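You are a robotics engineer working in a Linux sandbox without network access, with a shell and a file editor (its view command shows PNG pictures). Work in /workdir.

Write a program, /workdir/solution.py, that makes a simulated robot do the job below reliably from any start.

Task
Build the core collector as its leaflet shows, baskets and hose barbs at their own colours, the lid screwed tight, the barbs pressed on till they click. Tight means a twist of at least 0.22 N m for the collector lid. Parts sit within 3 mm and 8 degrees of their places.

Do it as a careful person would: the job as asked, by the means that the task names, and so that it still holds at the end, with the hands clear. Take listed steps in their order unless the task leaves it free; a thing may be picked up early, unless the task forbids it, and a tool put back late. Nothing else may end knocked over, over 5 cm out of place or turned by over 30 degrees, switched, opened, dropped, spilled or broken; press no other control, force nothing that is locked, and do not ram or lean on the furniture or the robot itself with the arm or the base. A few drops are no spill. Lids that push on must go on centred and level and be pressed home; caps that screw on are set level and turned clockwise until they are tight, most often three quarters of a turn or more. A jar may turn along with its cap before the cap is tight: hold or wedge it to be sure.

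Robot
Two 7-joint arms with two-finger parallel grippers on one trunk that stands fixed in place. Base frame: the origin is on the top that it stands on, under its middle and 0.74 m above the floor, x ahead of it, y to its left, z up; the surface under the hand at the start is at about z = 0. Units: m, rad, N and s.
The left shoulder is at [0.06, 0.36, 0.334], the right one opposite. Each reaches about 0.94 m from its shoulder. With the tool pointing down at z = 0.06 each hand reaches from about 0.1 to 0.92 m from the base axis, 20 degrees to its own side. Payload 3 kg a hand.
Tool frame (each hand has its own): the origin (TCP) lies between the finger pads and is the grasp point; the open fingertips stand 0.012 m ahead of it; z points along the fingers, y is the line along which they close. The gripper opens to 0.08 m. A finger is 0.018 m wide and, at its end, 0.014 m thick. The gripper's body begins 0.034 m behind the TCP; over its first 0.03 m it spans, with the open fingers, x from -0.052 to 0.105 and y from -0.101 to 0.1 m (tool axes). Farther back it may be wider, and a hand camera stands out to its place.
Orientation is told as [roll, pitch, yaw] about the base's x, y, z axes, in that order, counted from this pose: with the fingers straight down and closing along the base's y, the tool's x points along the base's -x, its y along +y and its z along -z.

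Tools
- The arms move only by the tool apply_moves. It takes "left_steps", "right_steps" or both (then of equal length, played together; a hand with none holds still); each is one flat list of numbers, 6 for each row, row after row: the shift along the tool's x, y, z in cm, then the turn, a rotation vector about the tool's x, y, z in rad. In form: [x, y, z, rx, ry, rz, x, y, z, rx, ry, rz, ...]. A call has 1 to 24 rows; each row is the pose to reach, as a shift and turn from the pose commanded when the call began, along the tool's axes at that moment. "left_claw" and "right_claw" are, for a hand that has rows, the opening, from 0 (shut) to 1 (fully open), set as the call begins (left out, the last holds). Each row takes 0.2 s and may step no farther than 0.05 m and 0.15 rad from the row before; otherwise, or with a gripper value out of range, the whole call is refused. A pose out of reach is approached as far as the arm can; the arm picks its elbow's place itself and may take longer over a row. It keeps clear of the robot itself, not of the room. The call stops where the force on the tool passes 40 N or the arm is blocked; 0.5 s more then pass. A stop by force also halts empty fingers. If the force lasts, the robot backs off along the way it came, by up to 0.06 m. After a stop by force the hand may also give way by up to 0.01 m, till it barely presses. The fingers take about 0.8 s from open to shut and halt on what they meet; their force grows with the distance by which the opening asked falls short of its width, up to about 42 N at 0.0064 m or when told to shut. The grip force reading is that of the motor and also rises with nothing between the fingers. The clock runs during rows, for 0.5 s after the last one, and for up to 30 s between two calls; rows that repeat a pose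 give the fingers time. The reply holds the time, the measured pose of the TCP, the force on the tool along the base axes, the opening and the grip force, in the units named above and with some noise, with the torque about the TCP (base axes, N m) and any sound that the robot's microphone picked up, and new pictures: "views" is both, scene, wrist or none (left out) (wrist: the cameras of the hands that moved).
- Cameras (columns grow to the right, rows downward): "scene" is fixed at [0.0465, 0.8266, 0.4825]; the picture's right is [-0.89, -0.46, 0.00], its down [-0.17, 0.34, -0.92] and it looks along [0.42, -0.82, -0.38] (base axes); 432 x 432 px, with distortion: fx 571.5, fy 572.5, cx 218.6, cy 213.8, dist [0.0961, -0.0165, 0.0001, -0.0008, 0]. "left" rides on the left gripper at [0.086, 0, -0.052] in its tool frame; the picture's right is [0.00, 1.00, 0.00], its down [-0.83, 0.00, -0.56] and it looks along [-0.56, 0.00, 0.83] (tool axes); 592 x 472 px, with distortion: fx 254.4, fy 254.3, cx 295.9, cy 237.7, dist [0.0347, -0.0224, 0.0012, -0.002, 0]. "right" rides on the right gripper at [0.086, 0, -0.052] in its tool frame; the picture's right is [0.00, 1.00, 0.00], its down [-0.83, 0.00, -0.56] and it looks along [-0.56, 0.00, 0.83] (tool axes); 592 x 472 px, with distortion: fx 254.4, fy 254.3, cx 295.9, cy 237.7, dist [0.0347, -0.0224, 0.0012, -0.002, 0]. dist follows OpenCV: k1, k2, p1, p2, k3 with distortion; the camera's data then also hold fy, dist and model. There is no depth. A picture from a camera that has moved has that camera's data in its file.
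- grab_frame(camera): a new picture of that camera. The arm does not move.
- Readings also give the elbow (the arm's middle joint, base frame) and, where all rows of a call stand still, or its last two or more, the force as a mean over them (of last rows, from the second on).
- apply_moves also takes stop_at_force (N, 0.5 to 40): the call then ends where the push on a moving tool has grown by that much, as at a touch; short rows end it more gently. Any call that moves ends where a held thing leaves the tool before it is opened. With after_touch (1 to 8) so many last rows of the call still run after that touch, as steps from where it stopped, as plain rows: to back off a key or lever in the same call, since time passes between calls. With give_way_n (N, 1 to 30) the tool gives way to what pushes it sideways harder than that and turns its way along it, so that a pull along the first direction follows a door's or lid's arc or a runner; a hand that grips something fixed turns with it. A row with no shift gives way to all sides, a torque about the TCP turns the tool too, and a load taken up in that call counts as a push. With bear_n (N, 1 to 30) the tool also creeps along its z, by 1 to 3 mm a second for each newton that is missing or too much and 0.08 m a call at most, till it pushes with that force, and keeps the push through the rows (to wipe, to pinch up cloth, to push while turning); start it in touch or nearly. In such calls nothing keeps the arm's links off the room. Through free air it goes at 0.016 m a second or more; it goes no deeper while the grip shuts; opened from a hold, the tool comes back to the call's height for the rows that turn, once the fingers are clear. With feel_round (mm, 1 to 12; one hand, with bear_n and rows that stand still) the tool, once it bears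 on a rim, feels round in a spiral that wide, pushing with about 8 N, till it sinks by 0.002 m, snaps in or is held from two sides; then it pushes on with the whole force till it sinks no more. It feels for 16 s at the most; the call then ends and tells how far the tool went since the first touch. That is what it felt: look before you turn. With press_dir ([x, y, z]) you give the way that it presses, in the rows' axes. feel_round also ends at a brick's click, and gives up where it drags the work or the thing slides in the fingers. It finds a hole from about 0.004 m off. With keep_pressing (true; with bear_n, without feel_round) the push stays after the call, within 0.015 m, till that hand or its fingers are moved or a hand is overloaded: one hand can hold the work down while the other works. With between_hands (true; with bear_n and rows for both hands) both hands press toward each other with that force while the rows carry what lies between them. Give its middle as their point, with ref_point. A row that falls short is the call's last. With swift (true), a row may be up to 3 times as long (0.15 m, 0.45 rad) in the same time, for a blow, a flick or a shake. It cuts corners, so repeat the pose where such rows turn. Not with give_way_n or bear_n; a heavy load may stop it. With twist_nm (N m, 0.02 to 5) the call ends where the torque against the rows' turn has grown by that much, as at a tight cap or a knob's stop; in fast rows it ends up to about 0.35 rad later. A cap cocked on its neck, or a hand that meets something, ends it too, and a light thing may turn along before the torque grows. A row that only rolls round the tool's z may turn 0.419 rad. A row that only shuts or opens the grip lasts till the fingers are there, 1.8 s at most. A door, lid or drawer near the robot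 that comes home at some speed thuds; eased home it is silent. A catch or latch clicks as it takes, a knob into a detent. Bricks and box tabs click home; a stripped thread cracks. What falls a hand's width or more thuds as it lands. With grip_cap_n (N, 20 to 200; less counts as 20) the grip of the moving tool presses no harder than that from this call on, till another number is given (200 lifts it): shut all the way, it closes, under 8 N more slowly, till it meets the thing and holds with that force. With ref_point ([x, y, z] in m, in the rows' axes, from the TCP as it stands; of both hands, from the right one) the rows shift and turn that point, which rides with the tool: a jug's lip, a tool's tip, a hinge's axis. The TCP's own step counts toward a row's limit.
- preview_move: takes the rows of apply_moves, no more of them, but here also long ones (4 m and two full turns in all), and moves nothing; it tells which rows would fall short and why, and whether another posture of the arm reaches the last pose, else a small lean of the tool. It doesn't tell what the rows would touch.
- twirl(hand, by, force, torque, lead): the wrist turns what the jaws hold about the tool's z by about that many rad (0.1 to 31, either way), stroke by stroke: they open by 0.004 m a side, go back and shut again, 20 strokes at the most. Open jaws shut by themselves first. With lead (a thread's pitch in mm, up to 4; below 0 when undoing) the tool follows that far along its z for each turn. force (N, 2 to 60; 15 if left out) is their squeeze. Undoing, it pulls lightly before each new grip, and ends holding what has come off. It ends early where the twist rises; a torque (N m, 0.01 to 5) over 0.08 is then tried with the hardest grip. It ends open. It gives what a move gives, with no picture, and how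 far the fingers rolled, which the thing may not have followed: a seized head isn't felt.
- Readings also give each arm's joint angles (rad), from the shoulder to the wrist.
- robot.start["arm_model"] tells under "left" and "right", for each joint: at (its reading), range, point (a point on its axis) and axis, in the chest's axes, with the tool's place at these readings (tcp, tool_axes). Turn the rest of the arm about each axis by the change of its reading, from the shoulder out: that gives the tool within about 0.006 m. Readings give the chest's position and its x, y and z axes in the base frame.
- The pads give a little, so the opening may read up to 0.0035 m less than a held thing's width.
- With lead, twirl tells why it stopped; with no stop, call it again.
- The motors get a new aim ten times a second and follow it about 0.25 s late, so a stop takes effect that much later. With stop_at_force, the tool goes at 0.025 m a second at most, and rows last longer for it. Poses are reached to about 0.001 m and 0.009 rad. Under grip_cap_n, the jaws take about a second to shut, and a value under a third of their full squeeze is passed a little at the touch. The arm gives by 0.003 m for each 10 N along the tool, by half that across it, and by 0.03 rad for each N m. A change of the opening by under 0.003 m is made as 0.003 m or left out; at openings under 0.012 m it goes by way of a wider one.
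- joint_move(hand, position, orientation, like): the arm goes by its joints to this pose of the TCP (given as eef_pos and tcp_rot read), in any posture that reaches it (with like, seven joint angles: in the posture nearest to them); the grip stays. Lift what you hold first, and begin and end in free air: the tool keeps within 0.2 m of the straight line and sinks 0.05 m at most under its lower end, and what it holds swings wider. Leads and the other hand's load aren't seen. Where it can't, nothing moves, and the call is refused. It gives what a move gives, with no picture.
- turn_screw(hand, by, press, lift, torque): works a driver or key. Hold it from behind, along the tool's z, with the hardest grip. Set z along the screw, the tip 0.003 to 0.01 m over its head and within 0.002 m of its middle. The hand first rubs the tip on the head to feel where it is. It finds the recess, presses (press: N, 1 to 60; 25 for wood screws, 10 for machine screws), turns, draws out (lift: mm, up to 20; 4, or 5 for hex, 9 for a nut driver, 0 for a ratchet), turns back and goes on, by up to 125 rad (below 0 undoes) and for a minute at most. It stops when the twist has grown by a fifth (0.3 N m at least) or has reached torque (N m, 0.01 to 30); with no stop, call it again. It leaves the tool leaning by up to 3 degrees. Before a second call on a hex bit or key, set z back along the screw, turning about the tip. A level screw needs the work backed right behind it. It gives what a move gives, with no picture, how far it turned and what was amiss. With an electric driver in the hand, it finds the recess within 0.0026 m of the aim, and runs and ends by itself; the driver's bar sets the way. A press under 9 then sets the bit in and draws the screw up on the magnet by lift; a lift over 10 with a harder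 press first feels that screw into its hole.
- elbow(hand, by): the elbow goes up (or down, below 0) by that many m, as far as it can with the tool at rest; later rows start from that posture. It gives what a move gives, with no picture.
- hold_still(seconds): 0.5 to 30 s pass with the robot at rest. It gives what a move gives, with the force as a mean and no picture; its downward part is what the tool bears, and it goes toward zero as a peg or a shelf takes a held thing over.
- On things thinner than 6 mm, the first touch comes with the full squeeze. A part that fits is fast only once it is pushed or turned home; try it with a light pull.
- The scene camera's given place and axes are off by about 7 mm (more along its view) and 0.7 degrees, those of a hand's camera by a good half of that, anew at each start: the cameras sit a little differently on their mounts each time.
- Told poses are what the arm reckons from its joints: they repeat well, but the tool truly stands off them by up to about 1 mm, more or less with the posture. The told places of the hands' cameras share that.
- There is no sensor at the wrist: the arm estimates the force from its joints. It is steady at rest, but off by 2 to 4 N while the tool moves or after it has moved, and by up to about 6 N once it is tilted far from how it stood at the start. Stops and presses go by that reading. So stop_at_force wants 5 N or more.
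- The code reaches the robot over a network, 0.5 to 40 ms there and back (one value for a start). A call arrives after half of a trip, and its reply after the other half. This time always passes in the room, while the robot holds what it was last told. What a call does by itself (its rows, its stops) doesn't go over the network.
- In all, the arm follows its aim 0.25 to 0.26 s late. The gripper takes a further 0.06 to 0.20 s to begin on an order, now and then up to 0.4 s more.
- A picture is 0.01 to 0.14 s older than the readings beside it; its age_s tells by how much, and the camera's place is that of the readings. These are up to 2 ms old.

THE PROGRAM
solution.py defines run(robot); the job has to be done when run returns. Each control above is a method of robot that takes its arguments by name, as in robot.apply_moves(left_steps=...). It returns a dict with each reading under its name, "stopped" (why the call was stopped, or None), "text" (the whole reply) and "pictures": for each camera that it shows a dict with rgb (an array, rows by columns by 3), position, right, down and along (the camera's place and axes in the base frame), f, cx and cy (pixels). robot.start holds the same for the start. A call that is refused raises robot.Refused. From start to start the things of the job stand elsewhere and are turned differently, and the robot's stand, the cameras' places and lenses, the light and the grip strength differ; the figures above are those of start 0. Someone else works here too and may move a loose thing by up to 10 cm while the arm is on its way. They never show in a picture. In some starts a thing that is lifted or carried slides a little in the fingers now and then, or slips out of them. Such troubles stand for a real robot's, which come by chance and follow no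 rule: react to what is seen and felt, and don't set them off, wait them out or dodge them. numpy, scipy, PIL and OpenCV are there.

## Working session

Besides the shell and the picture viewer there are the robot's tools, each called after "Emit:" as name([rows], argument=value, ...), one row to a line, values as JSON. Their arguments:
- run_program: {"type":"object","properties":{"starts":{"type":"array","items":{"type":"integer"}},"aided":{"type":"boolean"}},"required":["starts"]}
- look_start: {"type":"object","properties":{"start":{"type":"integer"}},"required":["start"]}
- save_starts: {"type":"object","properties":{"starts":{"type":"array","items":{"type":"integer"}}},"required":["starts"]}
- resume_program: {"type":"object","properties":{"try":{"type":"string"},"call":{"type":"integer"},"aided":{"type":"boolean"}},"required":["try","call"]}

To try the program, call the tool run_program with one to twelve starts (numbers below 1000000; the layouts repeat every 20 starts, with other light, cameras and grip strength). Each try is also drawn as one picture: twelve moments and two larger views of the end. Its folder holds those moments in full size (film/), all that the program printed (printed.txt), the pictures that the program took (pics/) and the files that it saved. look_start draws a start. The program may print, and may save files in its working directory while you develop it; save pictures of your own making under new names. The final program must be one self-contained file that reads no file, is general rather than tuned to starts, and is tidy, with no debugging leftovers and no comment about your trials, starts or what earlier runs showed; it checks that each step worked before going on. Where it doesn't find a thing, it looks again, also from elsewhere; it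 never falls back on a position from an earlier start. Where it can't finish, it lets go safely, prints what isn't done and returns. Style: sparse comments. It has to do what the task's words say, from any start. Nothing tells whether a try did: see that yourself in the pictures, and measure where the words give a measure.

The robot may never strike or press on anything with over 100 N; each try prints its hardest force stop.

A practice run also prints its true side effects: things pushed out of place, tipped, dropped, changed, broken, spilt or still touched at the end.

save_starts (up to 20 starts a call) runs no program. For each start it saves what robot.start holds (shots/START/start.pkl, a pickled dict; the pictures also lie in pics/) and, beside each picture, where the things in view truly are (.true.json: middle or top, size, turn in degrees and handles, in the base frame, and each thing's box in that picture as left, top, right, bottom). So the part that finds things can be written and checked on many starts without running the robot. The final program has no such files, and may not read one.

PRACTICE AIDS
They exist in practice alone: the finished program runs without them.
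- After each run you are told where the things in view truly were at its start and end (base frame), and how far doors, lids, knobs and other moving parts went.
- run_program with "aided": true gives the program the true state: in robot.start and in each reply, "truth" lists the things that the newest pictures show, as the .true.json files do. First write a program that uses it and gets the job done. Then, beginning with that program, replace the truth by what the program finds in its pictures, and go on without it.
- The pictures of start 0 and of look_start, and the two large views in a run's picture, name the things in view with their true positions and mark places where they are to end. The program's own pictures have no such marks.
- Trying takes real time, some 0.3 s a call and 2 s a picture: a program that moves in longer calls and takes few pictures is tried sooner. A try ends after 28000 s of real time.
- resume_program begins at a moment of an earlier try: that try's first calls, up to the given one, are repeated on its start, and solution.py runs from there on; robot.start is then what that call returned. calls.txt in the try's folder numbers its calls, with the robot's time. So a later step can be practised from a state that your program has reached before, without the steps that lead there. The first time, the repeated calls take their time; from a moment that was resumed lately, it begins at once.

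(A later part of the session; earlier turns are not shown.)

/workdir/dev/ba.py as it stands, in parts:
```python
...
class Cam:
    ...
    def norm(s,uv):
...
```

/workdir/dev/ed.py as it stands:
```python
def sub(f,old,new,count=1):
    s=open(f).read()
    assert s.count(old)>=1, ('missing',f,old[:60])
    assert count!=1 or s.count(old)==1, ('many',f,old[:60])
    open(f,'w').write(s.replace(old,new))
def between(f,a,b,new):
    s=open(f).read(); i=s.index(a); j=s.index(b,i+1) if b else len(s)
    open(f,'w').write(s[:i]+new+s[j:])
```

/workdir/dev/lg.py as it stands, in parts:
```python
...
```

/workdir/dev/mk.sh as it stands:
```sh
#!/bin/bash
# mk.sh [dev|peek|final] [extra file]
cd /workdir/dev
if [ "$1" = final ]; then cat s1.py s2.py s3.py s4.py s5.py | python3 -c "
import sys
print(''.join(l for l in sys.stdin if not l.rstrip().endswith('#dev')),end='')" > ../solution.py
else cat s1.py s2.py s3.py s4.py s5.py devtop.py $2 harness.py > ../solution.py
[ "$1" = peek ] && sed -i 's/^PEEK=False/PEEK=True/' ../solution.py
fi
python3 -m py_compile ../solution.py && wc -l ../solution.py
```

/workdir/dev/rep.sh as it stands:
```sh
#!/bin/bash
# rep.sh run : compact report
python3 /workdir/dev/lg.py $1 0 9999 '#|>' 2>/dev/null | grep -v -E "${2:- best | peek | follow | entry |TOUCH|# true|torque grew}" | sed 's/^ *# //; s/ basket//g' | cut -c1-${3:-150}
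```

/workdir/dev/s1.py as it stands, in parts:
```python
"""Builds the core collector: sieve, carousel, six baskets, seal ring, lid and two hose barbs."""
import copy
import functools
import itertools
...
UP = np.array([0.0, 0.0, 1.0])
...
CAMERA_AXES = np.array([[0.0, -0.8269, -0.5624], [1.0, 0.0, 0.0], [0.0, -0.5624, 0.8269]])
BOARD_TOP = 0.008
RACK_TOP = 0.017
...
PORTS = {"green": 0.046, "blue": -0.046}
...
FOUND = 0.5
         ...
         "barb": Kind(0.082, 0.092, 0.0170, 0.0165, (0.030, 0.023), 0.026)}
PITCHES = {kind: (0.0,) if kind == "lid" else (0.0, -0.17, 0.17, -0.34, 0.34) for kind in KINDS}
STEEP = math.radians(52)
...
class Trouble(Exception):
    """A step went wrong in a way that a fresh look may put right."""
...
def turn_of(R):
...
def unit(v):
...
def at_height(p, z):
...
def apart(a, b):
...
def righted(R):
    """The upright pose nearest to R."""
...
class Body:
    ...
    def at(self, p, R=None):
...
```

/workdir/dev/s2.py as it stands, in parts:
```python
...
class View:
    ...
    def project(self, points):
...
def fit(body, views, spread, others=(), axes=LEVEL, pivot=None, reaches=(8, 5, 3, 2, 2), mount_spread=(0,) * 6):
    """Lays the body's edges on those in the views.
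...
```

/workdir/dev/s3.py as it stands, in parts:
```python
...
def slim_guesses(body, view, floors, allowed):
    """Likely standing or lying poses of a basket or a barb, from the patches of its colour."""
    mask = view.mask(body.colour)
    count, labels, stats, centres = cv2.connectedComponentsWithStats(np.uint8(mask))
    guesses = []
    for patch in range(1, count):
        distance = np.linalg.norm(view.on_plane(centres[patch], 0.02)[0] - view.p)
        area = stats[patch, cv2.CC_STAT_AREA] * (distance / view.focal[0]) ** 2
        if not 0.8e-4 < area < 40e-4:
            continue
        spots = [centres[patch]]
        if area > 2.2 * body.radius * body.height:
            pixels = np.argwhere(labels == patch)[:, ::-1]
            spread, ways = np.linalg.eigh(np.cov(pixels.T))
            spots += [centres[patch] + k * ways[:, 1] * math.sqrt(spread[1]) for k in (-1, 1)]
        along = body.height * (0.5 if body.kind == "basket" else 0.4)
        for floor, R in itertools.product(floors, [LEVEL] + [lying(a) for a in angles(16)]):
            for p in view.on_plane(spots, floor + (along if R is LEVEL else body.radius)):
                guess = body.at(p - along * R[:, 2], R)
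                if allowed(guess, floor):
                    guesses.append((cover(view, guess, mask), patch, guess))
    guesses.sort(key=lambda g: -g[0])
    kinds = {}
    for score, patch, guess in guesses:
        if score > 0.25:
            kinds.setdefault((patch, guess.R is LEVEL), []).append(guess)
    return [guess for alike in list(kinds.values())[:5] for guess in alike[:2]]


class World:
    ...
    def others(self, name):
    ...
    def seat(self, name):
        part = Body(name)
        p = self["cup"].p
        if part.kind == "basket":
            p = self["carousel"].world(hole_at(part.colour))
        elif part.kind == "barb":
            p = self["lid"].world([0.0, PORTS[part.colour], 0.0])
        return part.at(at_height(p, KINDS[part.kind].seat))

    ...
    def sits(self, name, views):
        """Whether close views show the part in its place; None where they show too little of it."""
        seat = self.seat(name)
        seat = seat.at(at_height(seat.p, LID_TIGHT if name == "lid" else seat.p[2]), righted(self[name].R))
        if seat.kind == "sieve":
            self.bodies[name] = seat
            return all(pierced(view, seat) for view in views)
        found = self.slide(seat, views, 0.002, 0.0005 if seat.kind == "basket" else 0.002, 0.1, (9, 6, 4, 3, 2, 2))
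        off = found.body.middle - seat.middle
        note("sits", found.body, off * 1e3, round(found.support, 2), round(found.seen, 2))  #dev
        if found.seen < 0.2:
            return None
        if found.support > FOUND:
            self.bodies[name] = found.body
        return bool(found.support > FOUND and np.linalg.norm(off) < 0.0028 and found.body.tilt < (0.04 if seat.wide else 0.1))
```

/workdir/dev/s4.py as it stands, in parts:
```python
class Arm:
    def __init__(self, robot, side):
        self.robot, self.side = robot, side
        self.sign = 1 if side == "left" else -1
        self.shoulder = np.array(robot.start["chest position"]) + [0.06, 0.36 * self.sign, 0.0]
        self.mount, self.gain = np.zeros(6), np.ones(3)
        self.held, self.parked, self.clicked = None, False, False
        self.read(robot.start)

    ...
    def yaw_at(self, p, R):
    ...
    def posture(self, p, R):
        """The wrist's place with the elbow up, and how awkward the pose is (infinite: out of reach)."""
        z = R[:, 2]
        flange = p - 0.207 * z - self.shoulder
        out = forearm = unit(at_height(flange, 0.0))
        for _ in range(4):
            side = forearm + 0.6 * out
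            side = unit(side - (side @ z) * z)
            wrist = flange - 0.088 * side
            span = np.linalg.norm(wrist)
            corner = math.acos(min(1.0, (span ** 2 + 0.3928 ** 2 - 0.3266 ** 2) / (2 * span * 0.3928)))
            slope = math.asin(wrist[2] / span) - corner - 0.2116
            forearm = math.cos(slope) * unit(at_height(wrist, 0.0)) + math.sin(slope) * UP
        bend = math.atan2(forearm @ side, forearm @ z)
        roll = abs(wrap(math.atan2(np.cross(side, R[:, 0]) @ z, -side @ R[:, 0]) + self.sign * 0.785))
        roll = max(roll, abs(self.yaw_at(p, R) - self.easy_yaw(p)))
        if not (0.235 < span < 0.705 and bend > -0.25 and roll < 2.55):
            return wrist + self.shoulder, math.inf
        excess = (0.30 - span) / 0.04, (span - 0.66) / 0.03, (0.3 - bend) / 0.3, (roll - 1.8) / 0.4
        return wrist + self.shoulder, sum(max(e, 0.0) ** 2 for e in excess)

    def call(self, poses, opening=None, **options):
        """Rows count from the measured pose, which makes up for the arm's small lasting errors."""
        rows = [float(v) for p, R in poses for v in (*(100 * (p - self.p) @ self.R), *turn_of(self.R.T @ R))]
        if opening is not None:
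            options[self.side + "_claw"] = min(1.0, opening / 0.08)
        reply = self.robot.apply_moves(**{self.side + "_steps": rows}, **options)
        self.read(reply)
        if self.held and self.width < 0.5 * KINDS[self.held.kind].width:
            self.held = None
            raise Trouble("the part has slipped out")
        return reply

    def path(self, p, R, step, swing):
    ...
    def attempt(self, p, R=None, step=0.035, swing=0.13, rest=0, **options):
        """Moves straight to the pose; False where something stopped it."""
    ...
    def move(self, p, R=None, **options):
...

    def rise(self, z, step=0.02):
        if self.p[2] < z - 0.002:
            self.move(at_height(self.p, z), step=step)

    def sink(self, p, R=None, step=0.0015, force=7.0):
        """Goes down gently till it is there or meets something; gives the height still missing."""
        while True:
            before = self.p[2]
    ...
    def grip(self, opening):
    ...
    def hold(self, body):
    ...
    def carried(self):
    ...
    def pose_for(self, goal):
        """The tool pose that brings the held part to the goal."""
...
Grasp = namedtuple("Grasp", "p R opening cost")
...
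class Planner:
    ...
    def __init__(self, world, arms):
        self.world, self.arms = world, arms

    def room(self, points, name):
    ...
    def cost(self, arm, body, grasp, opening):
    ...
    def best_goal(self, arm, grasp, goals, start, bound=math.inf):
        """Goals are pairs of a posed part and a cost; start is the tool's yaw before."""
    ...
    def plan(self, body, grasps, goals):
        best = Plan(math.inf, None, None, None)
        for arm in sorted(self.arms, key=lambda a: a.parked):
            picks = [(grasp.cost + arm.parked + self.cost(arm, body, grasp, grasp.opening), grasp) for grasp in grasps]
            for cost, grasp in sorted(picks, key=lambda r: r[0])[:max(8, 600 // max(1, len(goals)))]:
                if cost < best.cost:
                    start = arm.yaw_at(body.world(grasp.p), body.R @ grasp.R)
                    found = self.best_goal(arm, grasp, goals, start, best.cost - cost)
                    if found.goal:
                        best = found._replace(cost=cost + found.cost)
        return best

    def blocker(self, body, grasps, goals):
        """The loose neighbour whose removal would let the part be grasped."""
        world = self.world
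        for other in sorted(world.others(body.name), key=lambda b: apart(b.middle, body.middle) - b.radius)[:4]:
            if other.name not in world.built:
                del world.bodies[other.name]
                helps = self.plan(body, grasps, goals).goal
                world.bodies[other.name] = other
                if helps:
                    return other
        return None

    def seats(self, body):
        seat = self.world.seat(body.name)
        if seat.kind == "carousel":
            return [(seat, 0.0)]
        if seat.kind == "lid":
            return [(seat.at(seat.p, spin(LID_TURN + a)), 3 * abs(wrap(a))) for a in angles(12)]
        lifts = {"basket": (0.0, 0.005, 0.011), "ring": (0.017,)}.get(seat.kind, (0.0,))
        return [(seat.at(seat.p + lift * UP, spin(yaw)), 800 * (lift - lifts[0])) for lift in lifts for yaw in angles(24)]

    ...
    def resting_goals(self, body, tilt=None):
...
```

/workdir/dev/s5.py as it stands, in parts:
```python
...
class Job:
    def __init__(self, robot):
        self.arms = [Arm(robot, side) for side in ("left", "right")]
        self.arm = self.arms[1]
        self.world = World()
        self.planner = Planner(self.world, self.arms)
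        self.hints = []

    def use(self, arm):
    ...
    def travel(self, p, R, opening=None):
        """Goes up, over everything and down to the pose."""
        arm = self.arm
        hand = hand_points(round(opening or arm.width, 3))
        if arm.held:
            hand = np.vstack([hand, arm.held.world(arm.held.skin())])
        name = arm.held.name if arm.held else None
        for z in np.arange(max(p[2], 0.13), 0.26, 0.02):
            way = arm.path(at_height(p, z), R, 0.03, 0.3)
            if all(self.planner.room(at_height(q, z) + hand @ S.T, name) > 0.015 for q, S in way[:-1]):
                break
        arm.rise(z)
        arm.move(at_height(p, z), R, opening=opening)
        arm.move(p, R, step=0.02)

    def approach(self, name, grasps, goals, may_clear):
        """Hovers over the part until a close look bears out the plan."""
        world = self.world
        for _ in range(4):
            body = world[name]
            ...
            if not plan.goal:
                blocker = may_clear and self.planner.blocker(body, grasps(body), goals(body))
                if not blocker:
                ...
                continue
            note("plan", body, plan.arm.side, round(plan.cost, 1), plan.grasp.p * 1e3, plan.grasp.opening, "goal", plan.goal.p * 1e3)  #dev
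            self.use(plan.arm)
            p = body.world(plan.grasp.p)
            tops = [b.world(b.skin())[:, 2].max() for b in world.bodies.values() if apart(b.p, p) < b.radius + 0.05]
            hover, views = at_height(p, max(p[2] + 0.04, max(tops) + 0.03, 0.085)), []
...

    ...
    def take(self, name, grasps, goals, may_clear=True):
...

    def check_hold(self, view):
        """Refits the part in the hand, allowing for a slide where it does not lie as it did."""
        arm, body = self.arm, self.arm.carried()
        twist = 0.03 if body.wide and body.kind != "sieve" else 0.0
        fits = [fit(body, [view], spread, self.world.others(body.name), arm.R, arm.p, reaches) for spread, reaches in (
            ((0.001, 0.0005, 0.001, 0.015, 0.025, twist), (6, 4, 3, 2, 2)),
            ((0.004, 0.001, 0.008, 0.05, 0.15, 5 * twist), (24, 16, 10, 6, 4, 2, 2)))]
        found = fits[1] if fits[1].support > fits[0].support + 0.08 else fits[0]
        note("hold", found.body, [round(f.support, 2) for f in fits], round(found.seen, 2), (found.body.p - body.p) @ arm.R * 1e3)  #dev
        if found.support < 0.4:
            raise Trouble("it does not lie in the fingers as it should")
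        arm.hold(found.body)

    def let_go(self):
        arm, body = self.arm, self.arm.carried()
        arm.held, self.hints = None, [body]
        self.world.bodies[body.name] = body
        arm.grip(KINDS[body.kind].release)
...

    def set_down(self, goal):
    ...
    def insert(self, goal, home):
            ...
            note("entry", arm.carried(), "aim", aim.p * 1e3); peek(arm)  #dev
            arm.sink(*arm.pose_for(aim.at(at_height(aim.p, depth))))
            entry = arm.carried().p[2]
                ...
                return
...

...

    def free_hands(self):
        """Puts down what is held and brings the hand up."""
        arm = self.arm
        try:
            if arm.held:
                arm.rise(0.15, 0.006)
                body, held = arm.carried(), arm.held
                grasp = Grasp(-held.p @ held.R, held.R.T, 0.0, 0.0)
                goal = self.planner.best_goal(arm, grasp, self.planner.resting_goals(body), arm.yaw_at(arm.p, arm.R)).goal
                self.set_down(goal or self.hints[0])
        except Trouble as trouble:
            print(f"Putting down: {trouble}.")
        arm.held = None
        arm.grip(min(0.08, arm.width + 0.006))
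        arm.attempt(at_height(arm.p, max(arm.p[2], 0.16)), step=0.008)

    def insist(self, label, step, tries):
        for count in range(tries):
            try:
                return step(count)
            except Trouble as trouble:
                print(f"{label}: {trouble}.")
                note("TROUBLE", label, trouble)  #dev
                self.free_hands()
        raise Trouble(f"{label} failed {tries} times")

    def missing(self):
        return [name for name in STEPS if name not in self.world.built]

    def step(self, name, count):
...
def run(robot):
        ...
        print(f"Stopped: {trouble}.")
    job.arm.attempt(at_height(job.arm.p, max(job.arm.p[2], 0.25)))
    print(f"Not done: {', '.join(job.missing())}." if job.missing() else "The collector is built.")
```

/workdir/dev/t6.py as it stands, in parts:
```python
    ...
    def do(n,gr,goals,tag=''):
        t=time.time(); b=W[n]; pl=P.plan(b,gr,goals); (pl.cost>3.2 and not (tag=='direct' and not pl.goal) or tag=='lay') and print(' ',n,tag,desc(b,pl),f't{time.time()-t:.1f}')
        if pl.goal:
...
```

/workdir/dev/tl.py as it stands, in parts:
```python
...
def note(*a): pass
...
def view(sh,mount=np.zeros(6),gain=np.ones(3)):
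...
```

```bash
cd /workdir/dev; python3 - <<'EOF'
from ed import *
sub('s4.py','''        self.mount, self.gain = np.zeros(6)''','''        self.other_shoulder = self.shoulder * [1, -1, 1]
        self.mount, self.gain = np.zeros(6)''')
between('s4.py','''        if not (0.235 < span''','    def call','''        near, beside = np.linalg.norm(flange), flange + self.shoulder - self.other_shoulder
        past = np.linalg.norm(beside[:2]) - 0.15 * max(0.0, 0.06 - self.sign * beside[1]) / 0.3
        ends = min(apart(p + R @ end, base) for end in HAND_ENDS for base in (self.shoulder, self.other_shoulder))
        if not (span < 0.705 and bend > -0.25 and roll < (2.55 if near > 0.32 else 1.6)
                and near > 0.275 and past > 0.207 and ends > 0.125):
            return wrist + self.shoulder, math.inf
        excess = ((0.38 - near) / 0.04, (span - 0.66) / 0.03, (0.3 - bend) / 0.3, (roll - 1.8) / 0.4,
                  (0.26 - past) / 0.025, (0.16 - ends) / 0.02)
        return wrist + self.shoulder, sum(max(e, 0.0) ** 2 for e in excess)

    def outside(self, p):
        """The nearest place with room to turn the hand beside the arms' bases."""
        base = min(self.shoulder, self.other_shoulder, key=lambda b: apart(b, p))
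        room = 0.33 if base is self.shoulder else 0.28
        return p + max(0.0, room - apart(p, base)) * unit(at_height(p - base, 0.0))

''')
sub('s4.py','''            corner = math.acos(min(1.0, (span ** 2 + 0.3928 ** 2 - 0.3266 ** 2) / (2 * span * 0.3928)))''','''            corner = math.acos(np.clip((span ** 2 + 0.3928 ** 2 - 0.3266 ** 2) / (2 * span * 0.3928), -1, 1))''')
sub('s1.py','''BOARD_TOP = 0.008''','''HAND_ENDS = np.array([[0.0, 0.1, -0.06], [0.0, -0.1, -0.06], [0.107, 0.0, -0.05]])
BOARD_TOP = 0.008''')
sub('s1.py','(0.0, -0.17, 0.17, -0.34, 0.34)','(0.0, -0.17, 0.17, -0.34, 0.34, -0.45, 0.55)')
sub('s4.py','''    def rise(self, z, step=0.02):
        if self.p[2] < z - 0.002:
            self.move(at_height(self.p, z), step=step)
''','''    def rise(self, z, step=0.02):
        """Goes up, and away from the arms' bases once it is over the parts."""
        if self.p[2] < min(z, 0.13) - 0.002 and apart(self.outside(self.p), self.p) > 0.01:
            self.move(at_height(self.p, min(z, 0.13)), step=step)
        if self.p[2] < z - 0.002 or apart(self.outside(self.p), self.p) > 0.01:
            self.move(self.outside(at_height(self.p, max(z, self.p[2]))), step=step)
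''')
between('s5.py','''        for z in np.arange(max(p[2], 0.13)''','    def approach','''        near = apart(arm.p, p) < 0.03 and np.linalg.norm(turn_of(arm.R.T @ R)) < 0.3
        via = p if near else arm.outside(p)
        for z in np.arange(max(p[2], 0.13), 0.26, 0.02):
            way = arm.path(at_height(via, z), R, 0.03, 0.3)
            if all(self.planner.room(at_height(q, z) + hand @ S.T, name) > 0.015 for q, S in way[:-1]):
                break
        if not near:
            arm.rise(z)
            arm.move(at_height(via, z), R, opening=opening)
        if near or apart(via, p) > 0.003:
            arm.move(at_height(p, max(p[2], arm.p[2])), R, step=0.02, opening=opening)
        if arm.p[2] > p[2] + 0.003:
            arm.move(p, R, step=0.02)

''')
sub('s4.py','''        self.world, self.arms = world, arms
''','''        self.world, self.arms, self.failed = world, arms, []
''')
sub('s4.py','''            picks = [(grasp.cost + arm.parked + self.cost(arm, body, grasp, grasp.opening), grasp) for grasp in grasps]
''','''            picks = [(grasp.cost + arm.parked + self.cost(arm, body, grasp, grasp.opening)
                      + 2 * sum(a is arm and np.trace(R.T @ body.R @ grasp.R) > 2.9 for a, R in self.failed), grasp)
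                     for grasp in grasps]
''')
between('s4.py','    def blocker(self','    def seats','''    def blocker(self, body, grasps, goals):
        """The loose part to put elsewhere first: a neighbour in the way, or else the part itself."""
        world = self.world
        for other in sorted(world.others(body.name), key=lambda b: apart(b.middle, body.middle) - b.radius)[:4]:
            if other.name not in world.built:
                del world.bodies[other.name]
                helps = self.plan(body, grasps, goals).goal
                world.bodies[other.name] = other
                if helps:
                    return other
        return body

''')
between('s5.py','''                blocker = may_clear and''','''                continue''','''                if not may_clear:
                    raise Trouble(f"there is no room to grasp the {name}")
                blocker = self.planner.blocker(body, grasps(body), goals(body))
                self.set_down(self.take(blocker.name, top_grasps, self.planner.resting_goals, False).goal)
''')
sub('s5.py','''            self.use(plan.arm)
            p = body.world(plan.grasp.p)
''','''            self.use(plan.arm)
            self.last_grasp, p = (plan.arm, body.R @ plan.grasp.R), body.world(plan.grasp.p)
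''')
sub('s5.py','''        self.hints = []
''','''        self.hints, self.last_grasp = [], None
''')
between('s5.py','    def check_hold','    def let_go','''    def check_hold(self, view):
        """Refits the part in the hand where it has slid, or where its markings tell more than the grasp did."""
        arm, body = self.arm, self.arm.carried()
        marked = body.wide and body.kind != "sieve"
        close, slid = (fit(body, [view], spread, self.world.others(body.name), arm.R, arm.p, reaches) for spread, reaches in (
            ((0.001, 0.0005, 0.001, 0.015, 0.02, 0.03 * marked), (6, 4, 3, 2, 2)),
            ((0.002, 0.0005, 0.008, 0.02, 0.06, 0.1 * marked), (24, 16, 10, 6, 4, 2, 2))))
        found = slid if slid.support > close.support else close
        ends = np.outer([0.0, body.height], UP)
        shift = np.linalg.norm(view.project(found.body.world(ends)) - view.project(body.world(ends)), axis=1).max()
        note("hold", body, "fit", found.body, [round(f.support, 2) for f in (close, slid)], round(shift, 1), (found.body.p - body.p) @ arm.R * 1e3)  #dev
        if found.support < 0.4:
            raise Trouble("it does not lie in the fingers as it should")
        if shift > 4.5 or marked:
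            arm.hold(found.body if shift > 4.5 else close.body)

''')
sub('s5.py','''            arm.sink(*arm.pose_for(aim.at(at_height(aim.p, depth))))''','''            arm.sink(*arm.pose_for(aim.at(at_height(aim.p, depth))), force=12 if goal.kind == "barb" else 7)''')
sub('s3.py','''            p = self["lid"].world([0.0, PORTS[part.colour], 0.0])''','''            p = self["lid"].world([0.0, PORTS[part.colour], 0.035])''')
sub('s3.py','''        if found.support > FOUND:
            self.bodies[name] = found.body
        return bool(found.support > FOUND and np.linalg.norm(off) < 0.0028 and found.body.tilt < (0.04 if seat.wide else 0.1))''','''        good = bool(found.support > FOUND and np.linalg.norm(off) < 0.0028 and found.body.tilt < (0.05 if seat.wide else 0.1))
        if found.support > FOUND:
            self.bodies[name] = seat.at(seat.p, righted(found.body.R)) if good and seat.wide else found.body
        return good''')
between('s5.py','    def free_hands','    def missing','''    def free_hands(self):
        """Puts down what is held and brings the hand up."""
        arm = self.arm
        with contextlib.suppress(Trouble):
            if arm.held:
                arm.rise(0.14, 0.006)
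                body, held = arm.carried(), arm.held
                grasp = Grasp(-held.p @ held.R, held.R.T, 0.0, 0.0)
                goal = self.planner.best_goal(arm, grasp, self.planner.resting_goals(body), arm.yaw_at(arm.p, arm.R)).goal
                self.set_down(goal or self.hints[0])
        arm.held = None
        with contextlib.suppress(Trouble):
            arm.grip(min(0.08, arm.width + 0.006))
            arm.rise(0.15, 0.008)

    def insist(self, label, step, tries):
        self.planner.failed = []
        for count in range(tries):
            self.last_grasp = None
            try:
                return step(count)
            except Trouble as trouble:
                print(f"{label}: {trouble}.")
                note("TROUBLE", label, trouble)  #dev
                self.planner.failed += [self.last_grasp] if self.last_grasp else []
                self.free_hands()
        raise Trouble(f"{label} failed {tries} times")

''')
sub('s1.py','import copy\n','import contextlib\nimport copy\n')
sub('s5.py','''    job.arm.attempt(at_height(job.arm.p, max(job.arm.p[2], 0.25)))
''','''    with contextlib.suppress(Trouble, robot.Refused):
        job.free_hands()
        job.arm.rise(0.25)
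''')
EOF
./mk.sh peek; sed -i "s/(pl.cost>3.2 and not/(pl.cost>3.0 and n!='lid' and not/; s/ or tag=='lay')/ or not pl.goal and tag=='lay')/" t6.py; python3 t6.py 0 2 3 4 7 8 10 11 13 15 17 18 2>&1 | grep -v 'barb lay'
```

```text
1443 ../solution.py
start 0
start 2
start 3
start 4
  sieve  r c7.5 o40 (18,26,30) y71 l-19 r20.0 s1.5 (27,-0,42) y90 l-19 r9.6 s0.0 t0.1
Traceback (most recent call last):
  File "/workdir/dev/t6.py", line 22, in <module>
    W=world_of(k)
  File "/workdir/dev/t6.py", line 4, in world_of
    s=load(f'005_start{k}'); ML,MR=pickle.load(open(f'/workdir/v/m{k}.pkl','rb'))
  File "/workdir/dev/vw.py", line 3, in load
    s=pickle.load(open(f'/workdir/runs/{run}/shots.pkl','rb'))
                  ~~~~^^^^^^^^^^^^^^^^^^^^^^^^^^^^^^^^^^^^^^^
FileNotFoundError: [Errno 2] No such file or directory: '/workdir/runs/005_start7/shots.pkl'
```

```bash
cd /workdir/dev; python3 - <<'EOF'
from ed import *
sub('s4.py','near, beside = np.linalg.norm(flange), ','near, beside = np.linalg.norm(flange[:2]), ')
EOF
./mk.sh peek; python3 t6.py 8 10 11 13 15 17 18 2>&1 | grep -v 'barb lay'
```

```text
1443 ../solution.py
start 8
  orange basket  l c3.2 o30 (30,-0,53) y-34 l0 r20.0 s0.0 (30,-12,69) y-12 l0 r3.4 s0.0 t0.8
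start 10
  red basket  r c3.1 o30 (39,-7,53) y19 l0 r17.5 s0.0 (27,-9,69) y8 l0 r3.4 s0.9 t0.9
  purple basket  l c3.3 o30 (39,-3,53) y-70 l0 r16.9 s0.0 (24,-7,69) y-98 l0 r3.4 s0.0 t0.9
start 11
  sieve  r c4.6 o40 (26,33,29) y76 l-10 r20.0 s2.2 (27,5,41) y87 l-10 r7.0 s0.0 t0.1
start 13
  blue barb  l c3.7 o30 (27,10,26) y-9 l10 r20.0 s0.1 (27,-15,100) y7 l10 r6.2 s0.0 t1.1
start 15
  sieve  r c5.1 o40 (22,26,29) y74 l-10 r20.0 s2.6 (27,-0,41) y90 l-10 r7.0 s0.0 t0.1
start 17
  sieve  l c12.4 o40 (27,41,27) y31 l24 r20.0 s5.1 (27,10,42) y51 l19 r9.6 s0.0 t0.1
  yellow basket  r c3.0 o30 (31,0,53) y20 l0 r16.5 s0.0 (30,12,69) y-33 l0 r4.2 s0.0 t0.9
start 18
```

Emit:
run_program(starts=[4,7,0], aided=true)

```text
start 4: the program ran to its end; ended at 834 s after 557 calls; force stops 1, the hardest at 48 N; side effects: none; picture: runs/018_start4/film.png
truly, at the start (base frame, m): sieve disc middle [0.184, 0.257, 0.019], turned -179.0 degrees; basket carousel middle [0.415, 0.215, 0.02], turned -55.0 degrees; red core basket middle [0.39, -0.02, 0.031], turned -90.0 degrees; orange core basket middle [0.431, 0.113, 0.031], turned -54.0 degrees; yellow core basket middle [0.337, -0.105, 0.031], turned -106.0 degrees; green core basket middle [0.39, 0.06, 0.031], turned -90.0 degrees; blue core basket middle [0.39, -0.06, 0.031], turned -90.0 degrees; purple core basket middle [0.39, 0.02, 0.031], turned -90.0 degrees; seal ring middle [0.265, -0.205, 0.012], turned -90.0 degrees; collector lid middle [0.425, -0.205, 0.035], turned -90.0 degrees; vacuum hose barb middle [0.45, 0.03, 0.025], turned -90.0 degrees; probe hose barb middle [0.453, -0.005, 0.017], turned -43.0 degrees; core collector leaflet middle [0.62, 0.0, 0.133], turned -90.0 degrees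; yellow sorting bin middle [0.6, 0.395, 0.028], turned -90.0 degrees; grey sorting bin middle [0.6, -0.395, 0.028], turned -90.0 degrees; core collector board middle [0.345, 0.0, 0.009], turned -90.0 degrees
truly, at the end (base frame, m): sieve disc middle [0.241, 0.007, 0.031], turned 133.0 degrees; basket carousel middle [0.241, 0.007, 0.054], turned -131.0 degrees; red core basket middle [0.218, -0.02, 0.047], turned -129.0 degrees; orange core basket middle [0.254, -0.026, 0.047], turned -94.0 degrees; yellow core basket middle [0.276, 0.001, 0.047], turned -146.0 degrees; green core basket middle [0.264, 0.035, 0.047], turned -161.0 degrees; blue core basket middle [0.23, 0.042, 0.047], turned -127.0 degrees; purple core basket middle [0.206, 0.014, 0.047], turned -174.0 degrees; seal ring middle [0.241, 0.007, 0.042], turned -130.0 degrees; collector lid middle [0.242, 0.007, 0.073], turned 90.0 degrees; vacuum hose barb middle [0.45, 0.03, 0.025], turned -90.0 degrees; probe hose barb middle [0.451, -0.007, 0.016], turned -130.0 degrees; collector cup middle [0.242, 0.007, 0.038], turned -129.0 degrees; core collector board middle [0.345, 0.0, 0.009], turned -90.0 degrees; core collector leaflet middle [0.62, 0.0, 0.133], turned -90.0 degrees; blue sorting bin middle [0.6, 0.55, 0.028], turned -90.0 degrees
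carousel: the part has slipped out.
lid: it does not sit right.
lid: the part has slipped out.
lid: the cup is not where it was.
lid: the cup is not where it was.
lid: the cup is not where it was.
lid: the cup is not where it was.
Stopped: lid failed 6 times.
Not done: lid, green barb, blue barb.

start 7: the program ran to its end; ended at 805 s after 547 calls; force stops 1, the hardest at 54 N; side effects: none; picture: runs/018_start7/film.png
truly, at the start (base frame, m): sieve disc middle [0.172, 0.229, 0.019], turned -5.0 degrees; basket carousel middle [0.364, 0.286, 0.02], turned 26.0 degrees; red core basket middle [0.34, -0.02, 0.031], turned -90.0 degrees; orange core basket middle [0.356, 0.17, 0.031], turned -157.0 degrees; yellow core basket middle [0.272, -0.113, 0.031], turned 127.0 degrees; green core basket middle [0.34, 0.06, 0.031], turned -90.0 degrees; blue core basket middle [0.34, -0.06, 0.031], turned -90.0 degrees; purple core basket middle [0.34, 0.02, 0.031], turned -90.0 degrees; seal ring middle [0.215, -0.205, 0.012], turned -90.0 degrees; collector lid middle [0.375, -0.205, 0.035], turned -90.0 degrees; vacuum hose barb middle [0.4, 0.03, 0.025], turned -90.0 degrees; probe hose barb middle [0.372, -0.046, 0.017], turned -163.0 degrees; core collector leaflet middle [0.57, 0.0, 0.133], turned -90.0 degrees; yellow sorting bin middle [0.55, 0.395, 0.028], turned -90.0 degrees; grey sorting bin middle [0.55, -0.395, 0.028], turned -90.0 degrees; core collector board middle [0.295, 0.0, 0.009], turned -90.0 degrees
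truly, at the end (base frame, m): basket carousel middle [0.219, -0.001, 0.054], turned -91.0 degrees; red core basket middle [0.219, -0.037, 0.047], turned -90.0 degrees; orange core basket middle [0.25, -0.019, 0.047], turned -127.0 degrees; yellow core basket middle [0.25, 0.017, 0.047], turned 127.0 degrees; green core basket middle [0.22, 0.035, 0.047], turned -45.0 degrees; blue core basket middle [0.188, 0.017, 0.047], turned -105.0 degrees; purple core basket middle [0.188, -0.019, 0.047], turned -135.0 degrees; seal ring middle [0.219, -0.001, 0.042], turned -135.0 degrees; collector lid middle [0.219, -0.001, 0.073], turned -121.0 degrees; vacuum hose barb middle [0.195, -0.04, 0.099], turned -92.0 degrees; probe hose barb middle [0.243, 0.038, 0.099], turned 12.0 degrees; collector cup middle [0.219, -0.001, 0.038], turned -90.0 degrees; core collector board middle [0.295, 0.0, 0.009], turned -90.0 degrees; core collector leaflet middle [0.57, 0.0, 0.133], turned -90.0 degrees; blue sorting bin middle [0.55, 0.55, 0.028], turned -90.0 degrees
The collector is built.

start 0: the program ran to its end; ended at 792 s after 529 calls; force stops 0; side effects: none; picture: runs/018_start0/film.png
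truly, at the start (base frame, m): sieve disc middle [0.255, 0.175, 0.019], turned 149.0 degrees; basket carousel middle [0.42, 0.304, 0.018], turned -71.0 degrees; red core basket middle [0.39, -0.02, 0.031], turned -90.0 degrees; orange core basket middle [0.43, 0.125, 0.031], turned -114.0 degrees; yellow core basket middle [0.347, -0.115, 0.031], turned -74.0 degrees; green core basket middle [0.39, 0.06, 0.031], turned -90.0 degrees; blue core basket middle [0.39, -0.06, 0.031], turned -90.0 degrees; purple core basket middle [0.39, 0.02, 0.031], turned -90.0 degrees; seal ring middle [0.265, -0.205, 0.012], turned -90.0 degrees; collector lid middle [0.434, -0.242, 0.035], turned -94.0 degrees; vacuum hose barb middle [0.455, 0.057, 0.017], turned 159.0 degrees; probe hose barb middle [0.466, -0.05, 0.017], turned -19.0 degrees; core collector leaflet middle [0.62, 0.0, 0.133], turned -90.0 degrees; yellow sorting bin middle [0.6, 0.395, 0.028], turned -90.0 degrees; grey sorting bin middle [0.6, -0.395, 0.028], turned -90.0 degrees; core collector board middle [0.345, 0.0, 0.009], turned -90.0 degrees
truly, at the end (base frame, m): basket carousel middle [0.27, -0.001, 0.054], turned -89.0 degrees; red core basket middle [0.272, -0.036, 0.047], turned -90.0 degrees; orange core basket middle [0.302, -0.018, 0.047], turned -114.0 degrees; yellow core basket middle [0.301, 0.019, 0.047], turned -74.0 degrees; green core basket middle [0.27, 0.035, 0.047], turned -120.0 degrees; blue core basket middle [0.239, 0.017, 0.047], turned -90.0 degrees; purple core basket middle [0.24, -0.019, 0.047], turned -135.0 degrees; seal ring middle [0.27, -0.001, 0.042], turned -91.0 degrees; collector lid middle [0.27, 0.0, 0.073], turned -121.0 degrees; vacuum hose barb middle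 [0.246, -0.04, 0.099], turned -64.0 degrees; probe hose barb middle [0.294, 0.039, 0.099], turned -11.0 degrees; collector cup middle [0.27, 0.0, 0.038], turned -90.0 degrees; core collector board middle [0.345, 0.0, 0.009], turned -90.0 degrees; core collector leaflet middle [0.62, 0.0, 0.133], turned -90.0 degrees; teal sorting bin middle [0.6, -0.55, 0.028], turned -90.0 degrees
The collector is built.
```

```bash
cd /workdir/dev; ./rep.sh 018_start4 '' 210 | grep -v -E '^sits (yel|ora|red|pur|blue\(|green\()|^plan' | sed 's/ fit [a-z ]*(/ fit(/' | head -70; for r in 4 7; do python3 lg.py 018_start$r 0 9999 | grep -B7 -A3 'passed its limit' | sed 's/ q\[.*//' | cut -c1-200; done
```

```text
calib L cup(269.6,-0.2,8.0 t0 |e -0.4,-0.2,0.0 T0 Y0) [-3.6,1.3,3.6,8.7,2.0,3.0] 0.998
calib R cup(270.0,-0.4,8.0 t0 |e 0.0,-0.4,0.0 T0 Y0) [-0.8,-0.8,3.6,0.4,-1.8,-0.0] 1.0
hold sieve(230.7,22.6,87.6 t0 |e -0.3,-0.3,0.6 T0) fit(230.3,22.8,87.3 t1 |e -0.9,-0.0,0.3 T0) [0.9,0.89] 0.6 [-0.3,0.0,0.4]
hold sieve(268.9,-0.1,77.6 t0 |e -0.1,-0.1,0.6 T0) fit(268.6,-0.0,77.3 t1 |e -0.6,0.1,0.3 T0) [0.94,0.93] 0.7 [-0.2,0.1,0.4]
sunk sieve(269.4,-0.6,20.3 t0 |e -0.6,-0.6,0.3 T0) [-2.1,2.3,2.1]
      > stopped in row 1 (R hand): the held thing L the tool; the commanded pose is now the measured one
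TROUBLE carousel the part has slipped out
hold carousel(246.2,38.7,87.4 t0 y0 |e 0.2,-0.3,-0.1 T0 Y0) fit(246.5,38.5,87.5 t0 y0 |e 0.5,-0.6,-0.0 T0 Y0) [1.0,1.0] 0.7 [0.3,-0.1,-0.1]
hold carousel(269.3,-0.6,78.4 t0 y0 |e 0.3,-0.6,-0.1 T0 Y0) fit(269.3,-0.6,78.4 t0 y0 |e 0.3,-0.6,-0.1 T0 Y0) [1.0,1.0] 0.0 [-0.0,-0.0,0.0]
sunk carousel(270.4,-0.4,42.3 t0 y-0 |e 0.3,-0.4,-0.2 T0 Y0) [-0.1,1.3,-0.7]
sits carousel(270.3,0.1,42.0 t0 y-0 |e 0.3,0.1,-0.5 T0 Y0) [0.2,0.5,0.0] 1.0 0.96
hold yellow(301.6,16.8,86.2 t0 |e 0.6,-0.2,0.2 T1) fit(302.5,16.7,85.8 t1 |e 1.1,-0.1,-0.2 T1) [1.0,1.0] 1.3 [-0.8,-0.5,0.4]
hold yellow(301.6,18.0,58.0 t0 |e -0.4,-0.0,0.0 T1) fit(301.9,17.4,57.9 t1 |e -0.3,-0.3,-0.1 T1) [0.97,0.97] 1.3 [0.0,-0.6,0.1]
sunk yellow(301.3,18.4,24.2 t0 |e 0.3,-0.6,0.2 T1) [-1.6,-0.3,2.3]
hold orange(301.9,-17.5,86.2 t0 |e -0.1,-0.5,0.2 T0) fit(301.8,-17.1,85.7 t1 |e -0.2,-0.3,-0.3 T0) [0.99,0.99] 1.5 [-0.4,-0.0,0.5]
hold orange(301.4,-17.8,56.4 t0 |e 0.4,-0.8,0.4 T0) fit(301.1,-17.6,56.5 t3 |e 0.6,-1.6,0.5 T0) [0.95,0.96] 3.0 [-0.3,0.2,-0.1]
sunk orange(301.3,-17.2,24.3 t0 |e 0.3,-0.3,0.3 T0) [-1.3,-0.4,2.6]
hold red(270.5,-36.0,85.8 t0 |e 0.5,-0.0,-0.2 T1) fit(270.1,-35.6,85.5 t1 |e 0.4,0.6,-0.5 T1) [0.99,1.0] 1.1 [-0.3,0.5,0.3]
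hold red(270.3,-35.6,56.6 t0 |e 0.1,-0.6,-0.4 T0) fit(269.9,-35.2,56.6 t1 |e -0.2,-0.5,-0.4 T0) [0.95,0.98] 1.1 [-0.3,0.5,0.0]
sunk red(270.4,-35.5,24.0 t0 |e 0.5,-0.6,0.0 T1) [0.7,1.1,-1.0]
hold purple(239.3,-16.7,85.8 t0 |e 0.2,-0.8,-0.2 T0) fit(238.9,-16.9,86.1 t1 |e 0.1,-0.7,0.1 T0) [0.9,0.9] 1.3 [0.4,-0.1,-0.3]
hold purple(238.6,-18.5,57.6 t0 |e -0.2,-0.5,-0.4 T1) fit(238.6,-18.8,58.0 t1 |e -0.6,-0.6,-0.0 T1) [0.86,0.9] 0.8 [0.1,-0.3,-0.4]
sunk purple(238.6,-17.2,23.9 t0 |e -0.3,-0.3,-0.1 T0) [0.3,1.8,2.0]
hold blue(240.6,19.0,86.8 t0 |e 0.6,0.0,-0.2 T0) fit(240.2,20.4,86.2 t1 |e 0.6,0.9,-0.8 T0) [0.96,0.93] 1.7 [-1.4,-0.0,0.6]
hold blue(240.2,18.5,56.6 t0 |e 0.2,-0.5,-0.4 T0) fit(239.9,18.6,56.7 t1 |e 0.1,-0.3,-0.3 T0) [0.97,0.97] 0.9 [-0.1,0.3,-0.1]
sunk blue(240.0,19.6,24.1 t0 |e -0.0,-0.4,0.1 T0) [-0.9,1.1,2.3]
hold green(271.9,35.8,86.1 t0 |e 0.9,-0.2,0.1 T1) fit(271.0,36.7,85.7 t2 |e 0.3,0.2,-0.3 T1) [0.82,0.8] 1.5 [-1.2,0.3,0.4]
hold green(272.2,36.7,57.4 t0 |e 1.2,-0.3,-0.6 T1) fit(271.5,36.9,57.2 t1 |e 0.9,-0.1,-0.8 T1) [0.85,0.85] 1.1 [-0.5,0.5,0.2]
sunk green(271.7,35.9,23.7 t0 |e 0.7,-0.1,-0.3 T1) [-2.4,-1.8,2.3]
hold ring(230.3,-22.7,86.4 t0 |e -3.7,-1.7,-0.6 T0) fit(233.2,-22.2,86.4 t1 |e -0.7,-1.2,-0.6 T0) [0.51,0.95] 4.9 [2.8,1.0,0.0]
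hold ring(268.5,-1.1,63.3 t0 |e -0.5,-1.1,0.3 T1) fit(268.7,-1.1,63.4 t0 |e -0.3,-1.0,0.4 T1) [0.92,0.9] 0.2 [0.2,0.1,-0.0]
sunk ring(269.4,-0.6,51.1 t0 |e -0.6,-0.6,0.1 T0) [-1.0,-0.7,2.0]
sits ring(269.6,-0.8,38.0 t1 |e -0.4,-0.8,-0.0 T0) [-0.2,-0.3,-0.0] 1.0 0.35
hold lid(239.8,-33.7,84.9 t0 y156 |e -0.4,-0.6,-0.1 T1 Y156) fit(239.3,-35.0,83.9 t1 y157 |e -0.7,-1.6,-1.1 T1 Y156) [0.57,0.6] 2.1 [-1.3,0.6,1.0]
hold lid(269.7,-0.7,64.5 t0 y156 |e -0.2,-1.8,-0.5 T1 Y155) fit(269.6,-0.2,65.0 t1 y156 |e -0.1,-1.4,0.0 T1 Y155) [0.59,0.61] 1.0 [0.3,-0.5,-0.5]
sunk lid(270.1,-1.2,50.4 t0 y156 |e -0.0,-2.0,-1.6 T1 Y159) [-0.7,-0.5,-0.3]
stroke 214 True 0 [0.2,-1.2,-1.0]
stroke 394 True 0 [3.6,1.8,-1.1]
stroke 523 True 0 [0.1,-3.2,-1.2]
stroke 563 True 0 [2.1,-3.3,-0.2]
stroke 603 True 0 [-0.2,5.0,-1.1]
stroke 629 False 1 [0.4,1.8,-0.4]
stroke 668 True 0 [4.0,2.1,-1.7]
stroke 670 False 1 [-0.1,1.3,-0.4]
stroke 671 False 2 [0.1,2.0,-1.1]
sits lid(268.8,-2.7,45.8 t3 y-157 |e -0.3,-1.6,-0.3 T0 Y-141) [-0.6,-0.6,-0.3] 0.29 0.91
TROUBLE lid it does not sit R
      > stopped in row 4 (R hand): the held thing L the tool; the commanded pose is now the measured one
TROUBLE lid the part has slipped out
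hold lid(260.5,-46.9,85.1 t0 y-174 |e -0.5,-1.0,0.1 T1 Y-174) fit(260.3,-47.0,85.4 t1 y-174 |e -0.6,-1.3,0.4 T1 Y-174) [0.75,0.76] 2.1 [-0.1,-0.1,-0.4]
TROUBLE lid the cup is not where it was
hold lid(262.0,-217.6,85.8 t0 y-174 |e -1.0,-0.7,-0.2 T1 Y-174) fit(261.7,-217.4,85.9 t1 y-174 |e -1.1,-1.0,-0.1 T1 Y-174) [0.63,0.63] 1.8 [0.1,-0.3,-0.1]
TROUBLE lid the cup is not where it was
      > stopped in row 1 (L hand): the force on the tool passed its limit at 48 N (the readings are from after the stop); the commanded pose is now the measured one
hold lid(221.9,21.0,85.3 t0 y-174 |e -0.9,-0.0,-0.7 T2 Y-175) fit(221.7,22.0,85.2 t1 y-175 |e -1.1,0.6,-0.8 T2 Y-175) [0.66,0.65] 1.4 [-1.0,-0.3,0.1]
TROUBLE lid the cup is not where it was
hold lid(281.2,200.8,86.5 t0 y-174 |e 0.2,0.7,-1.5 T1 Y-174) fit(280.9,202.6,87.0 t2 y-175 |e -0.0,1.7,-1.0 T1 Y-174) [0.62,0.64] 3.3 [-1.7,-0.4,-0.5]
TROUBLE lid the cup is not where it was
487 t725.7 L rows6 p[0.2398,-0.0195,0.1498] r[0.009,-0.023,-1.881] F[-0.6,-0.5,-19.8] M[0.2,-0.16,0.12] w0.0317 g32.4
488 t726.9 L rows3 p[0.2396,-0.0209,0.097] r[0.007,-0.021,-1.883] F[-0.2,3.1,-17.4] M[-0.13,-0.04,-0.02] w0.0317 g31.6
489 t727.8 L rows8 {stop_at_force: 8} p[0.2403,-0.0204,0.098] r[0.011,-0.021,-1.883] F[0.4,2.2,-17.0] M[0.04,0.16,-0.08] w0.0317 g32.4
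      > stopped in row 2 (L hand): TOUCH
490 t728.8 L rows24 {stop_at_force: 6} p[0.2406,-0.0199,0.0981] r[0.011,-0.021,-1.883] F[0.8,1.9,-19.3] M[0.07,0.13,-0.07] w0.0317 g32.5
      > stopped in row 3 (L hand): TOUCH
491 t729.6 L rows2 {L_claw: 0.55} p[0.2409,-0.0202,0.097] r[0.012,-0.023,-1.883] F[-1.6,1.6,1.0] M[0.0,-0.08,0.0] w0.0437 g0.1
      > stopped in row 1 (L hand): the force on the tool passed its limit at 48 N (the readings are from after the stop); the commanded pose is now the measured one
492 t731.9 L rows5 p[0.2403,-0.0187,0.1231] r[0.012,-0.023,-1.885] F[-0.6,-0.1,-1.1] M[0.24,-0.12,-0.12] w0.0317 g0.1
493 t733.0 L rows2 {L_claw: 0.4712} p[0.2405,-0.0185,0.123] r[0.012,-0.023,-1.885] F[-0.5,-0.1,-0.9] M[0.25,-0.12,-0.12] w0.0377 g0.1
494 t734.3 L rows4 p[0.2409,-0.0188,0.1498] r[0.012,-0.023,-1.885] F[1.1,3.6,-2.9] M[-0.22,0.09,-0.01] w0.0377 g0.0
      > stopped in row 9 (R hand): TOUCH
518 t768.2 R rows2 {stop_at_force: 12} p[0.1972,-0.0383,0.101] r[0.002,0.0,0.791] F[0.6,-0.8,2.0] M[-0.05,0.06,-0.06] w0.0162 g32.1
      > stopped in row 2 (R hand): TOUCH
   # sunk blue barb(196.9,-38.6,83.2 t0 |e -0.1,0.4,-0.3 T0) [0.6,-0.8,2.0]
519 picture 122 R peek
   # peek blue barb(196.9,-38.6,83.2 t0 |e -0.1,0.4,-0.3 T0)
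520 t770.9 R rows18 {stop_at_force: 28} p[0.1982,-0.0374,0.0954] r[0.0,-0.002,0.794] F[-0.1,-2.1,5.1] M[-0.07,0.01,0.0] w0.0162 g32.1
      > heard: snap | stopped in row 11 (R hand): the force on the tool passed its limit at 54 N (the readings are from after the stop); the commanded pose is now the measured one
   # pressed blue barb(197.9,-37.7,77.6 t0 |e 0.9,1.3,-4.9 T0) [-0.1,-2.1,5.1] True
521 t771.6 R rows1 p[0.1979,-0.0395,0.0952] r[0.002,-0.003,0.791] F[2.9,2.9,-10.0] M[0.07,-0.07,-0.08] w0.0162 g32.3
522 t773.2 R rows2 {R_claw: 0.325} p[0.1979,-0.0395,0.0951] r[0.002,-0.001,0.792] F[1.1,-0.6,1.3] M[-0.06,0.02,-0.08] w0.0262 g0.1
```

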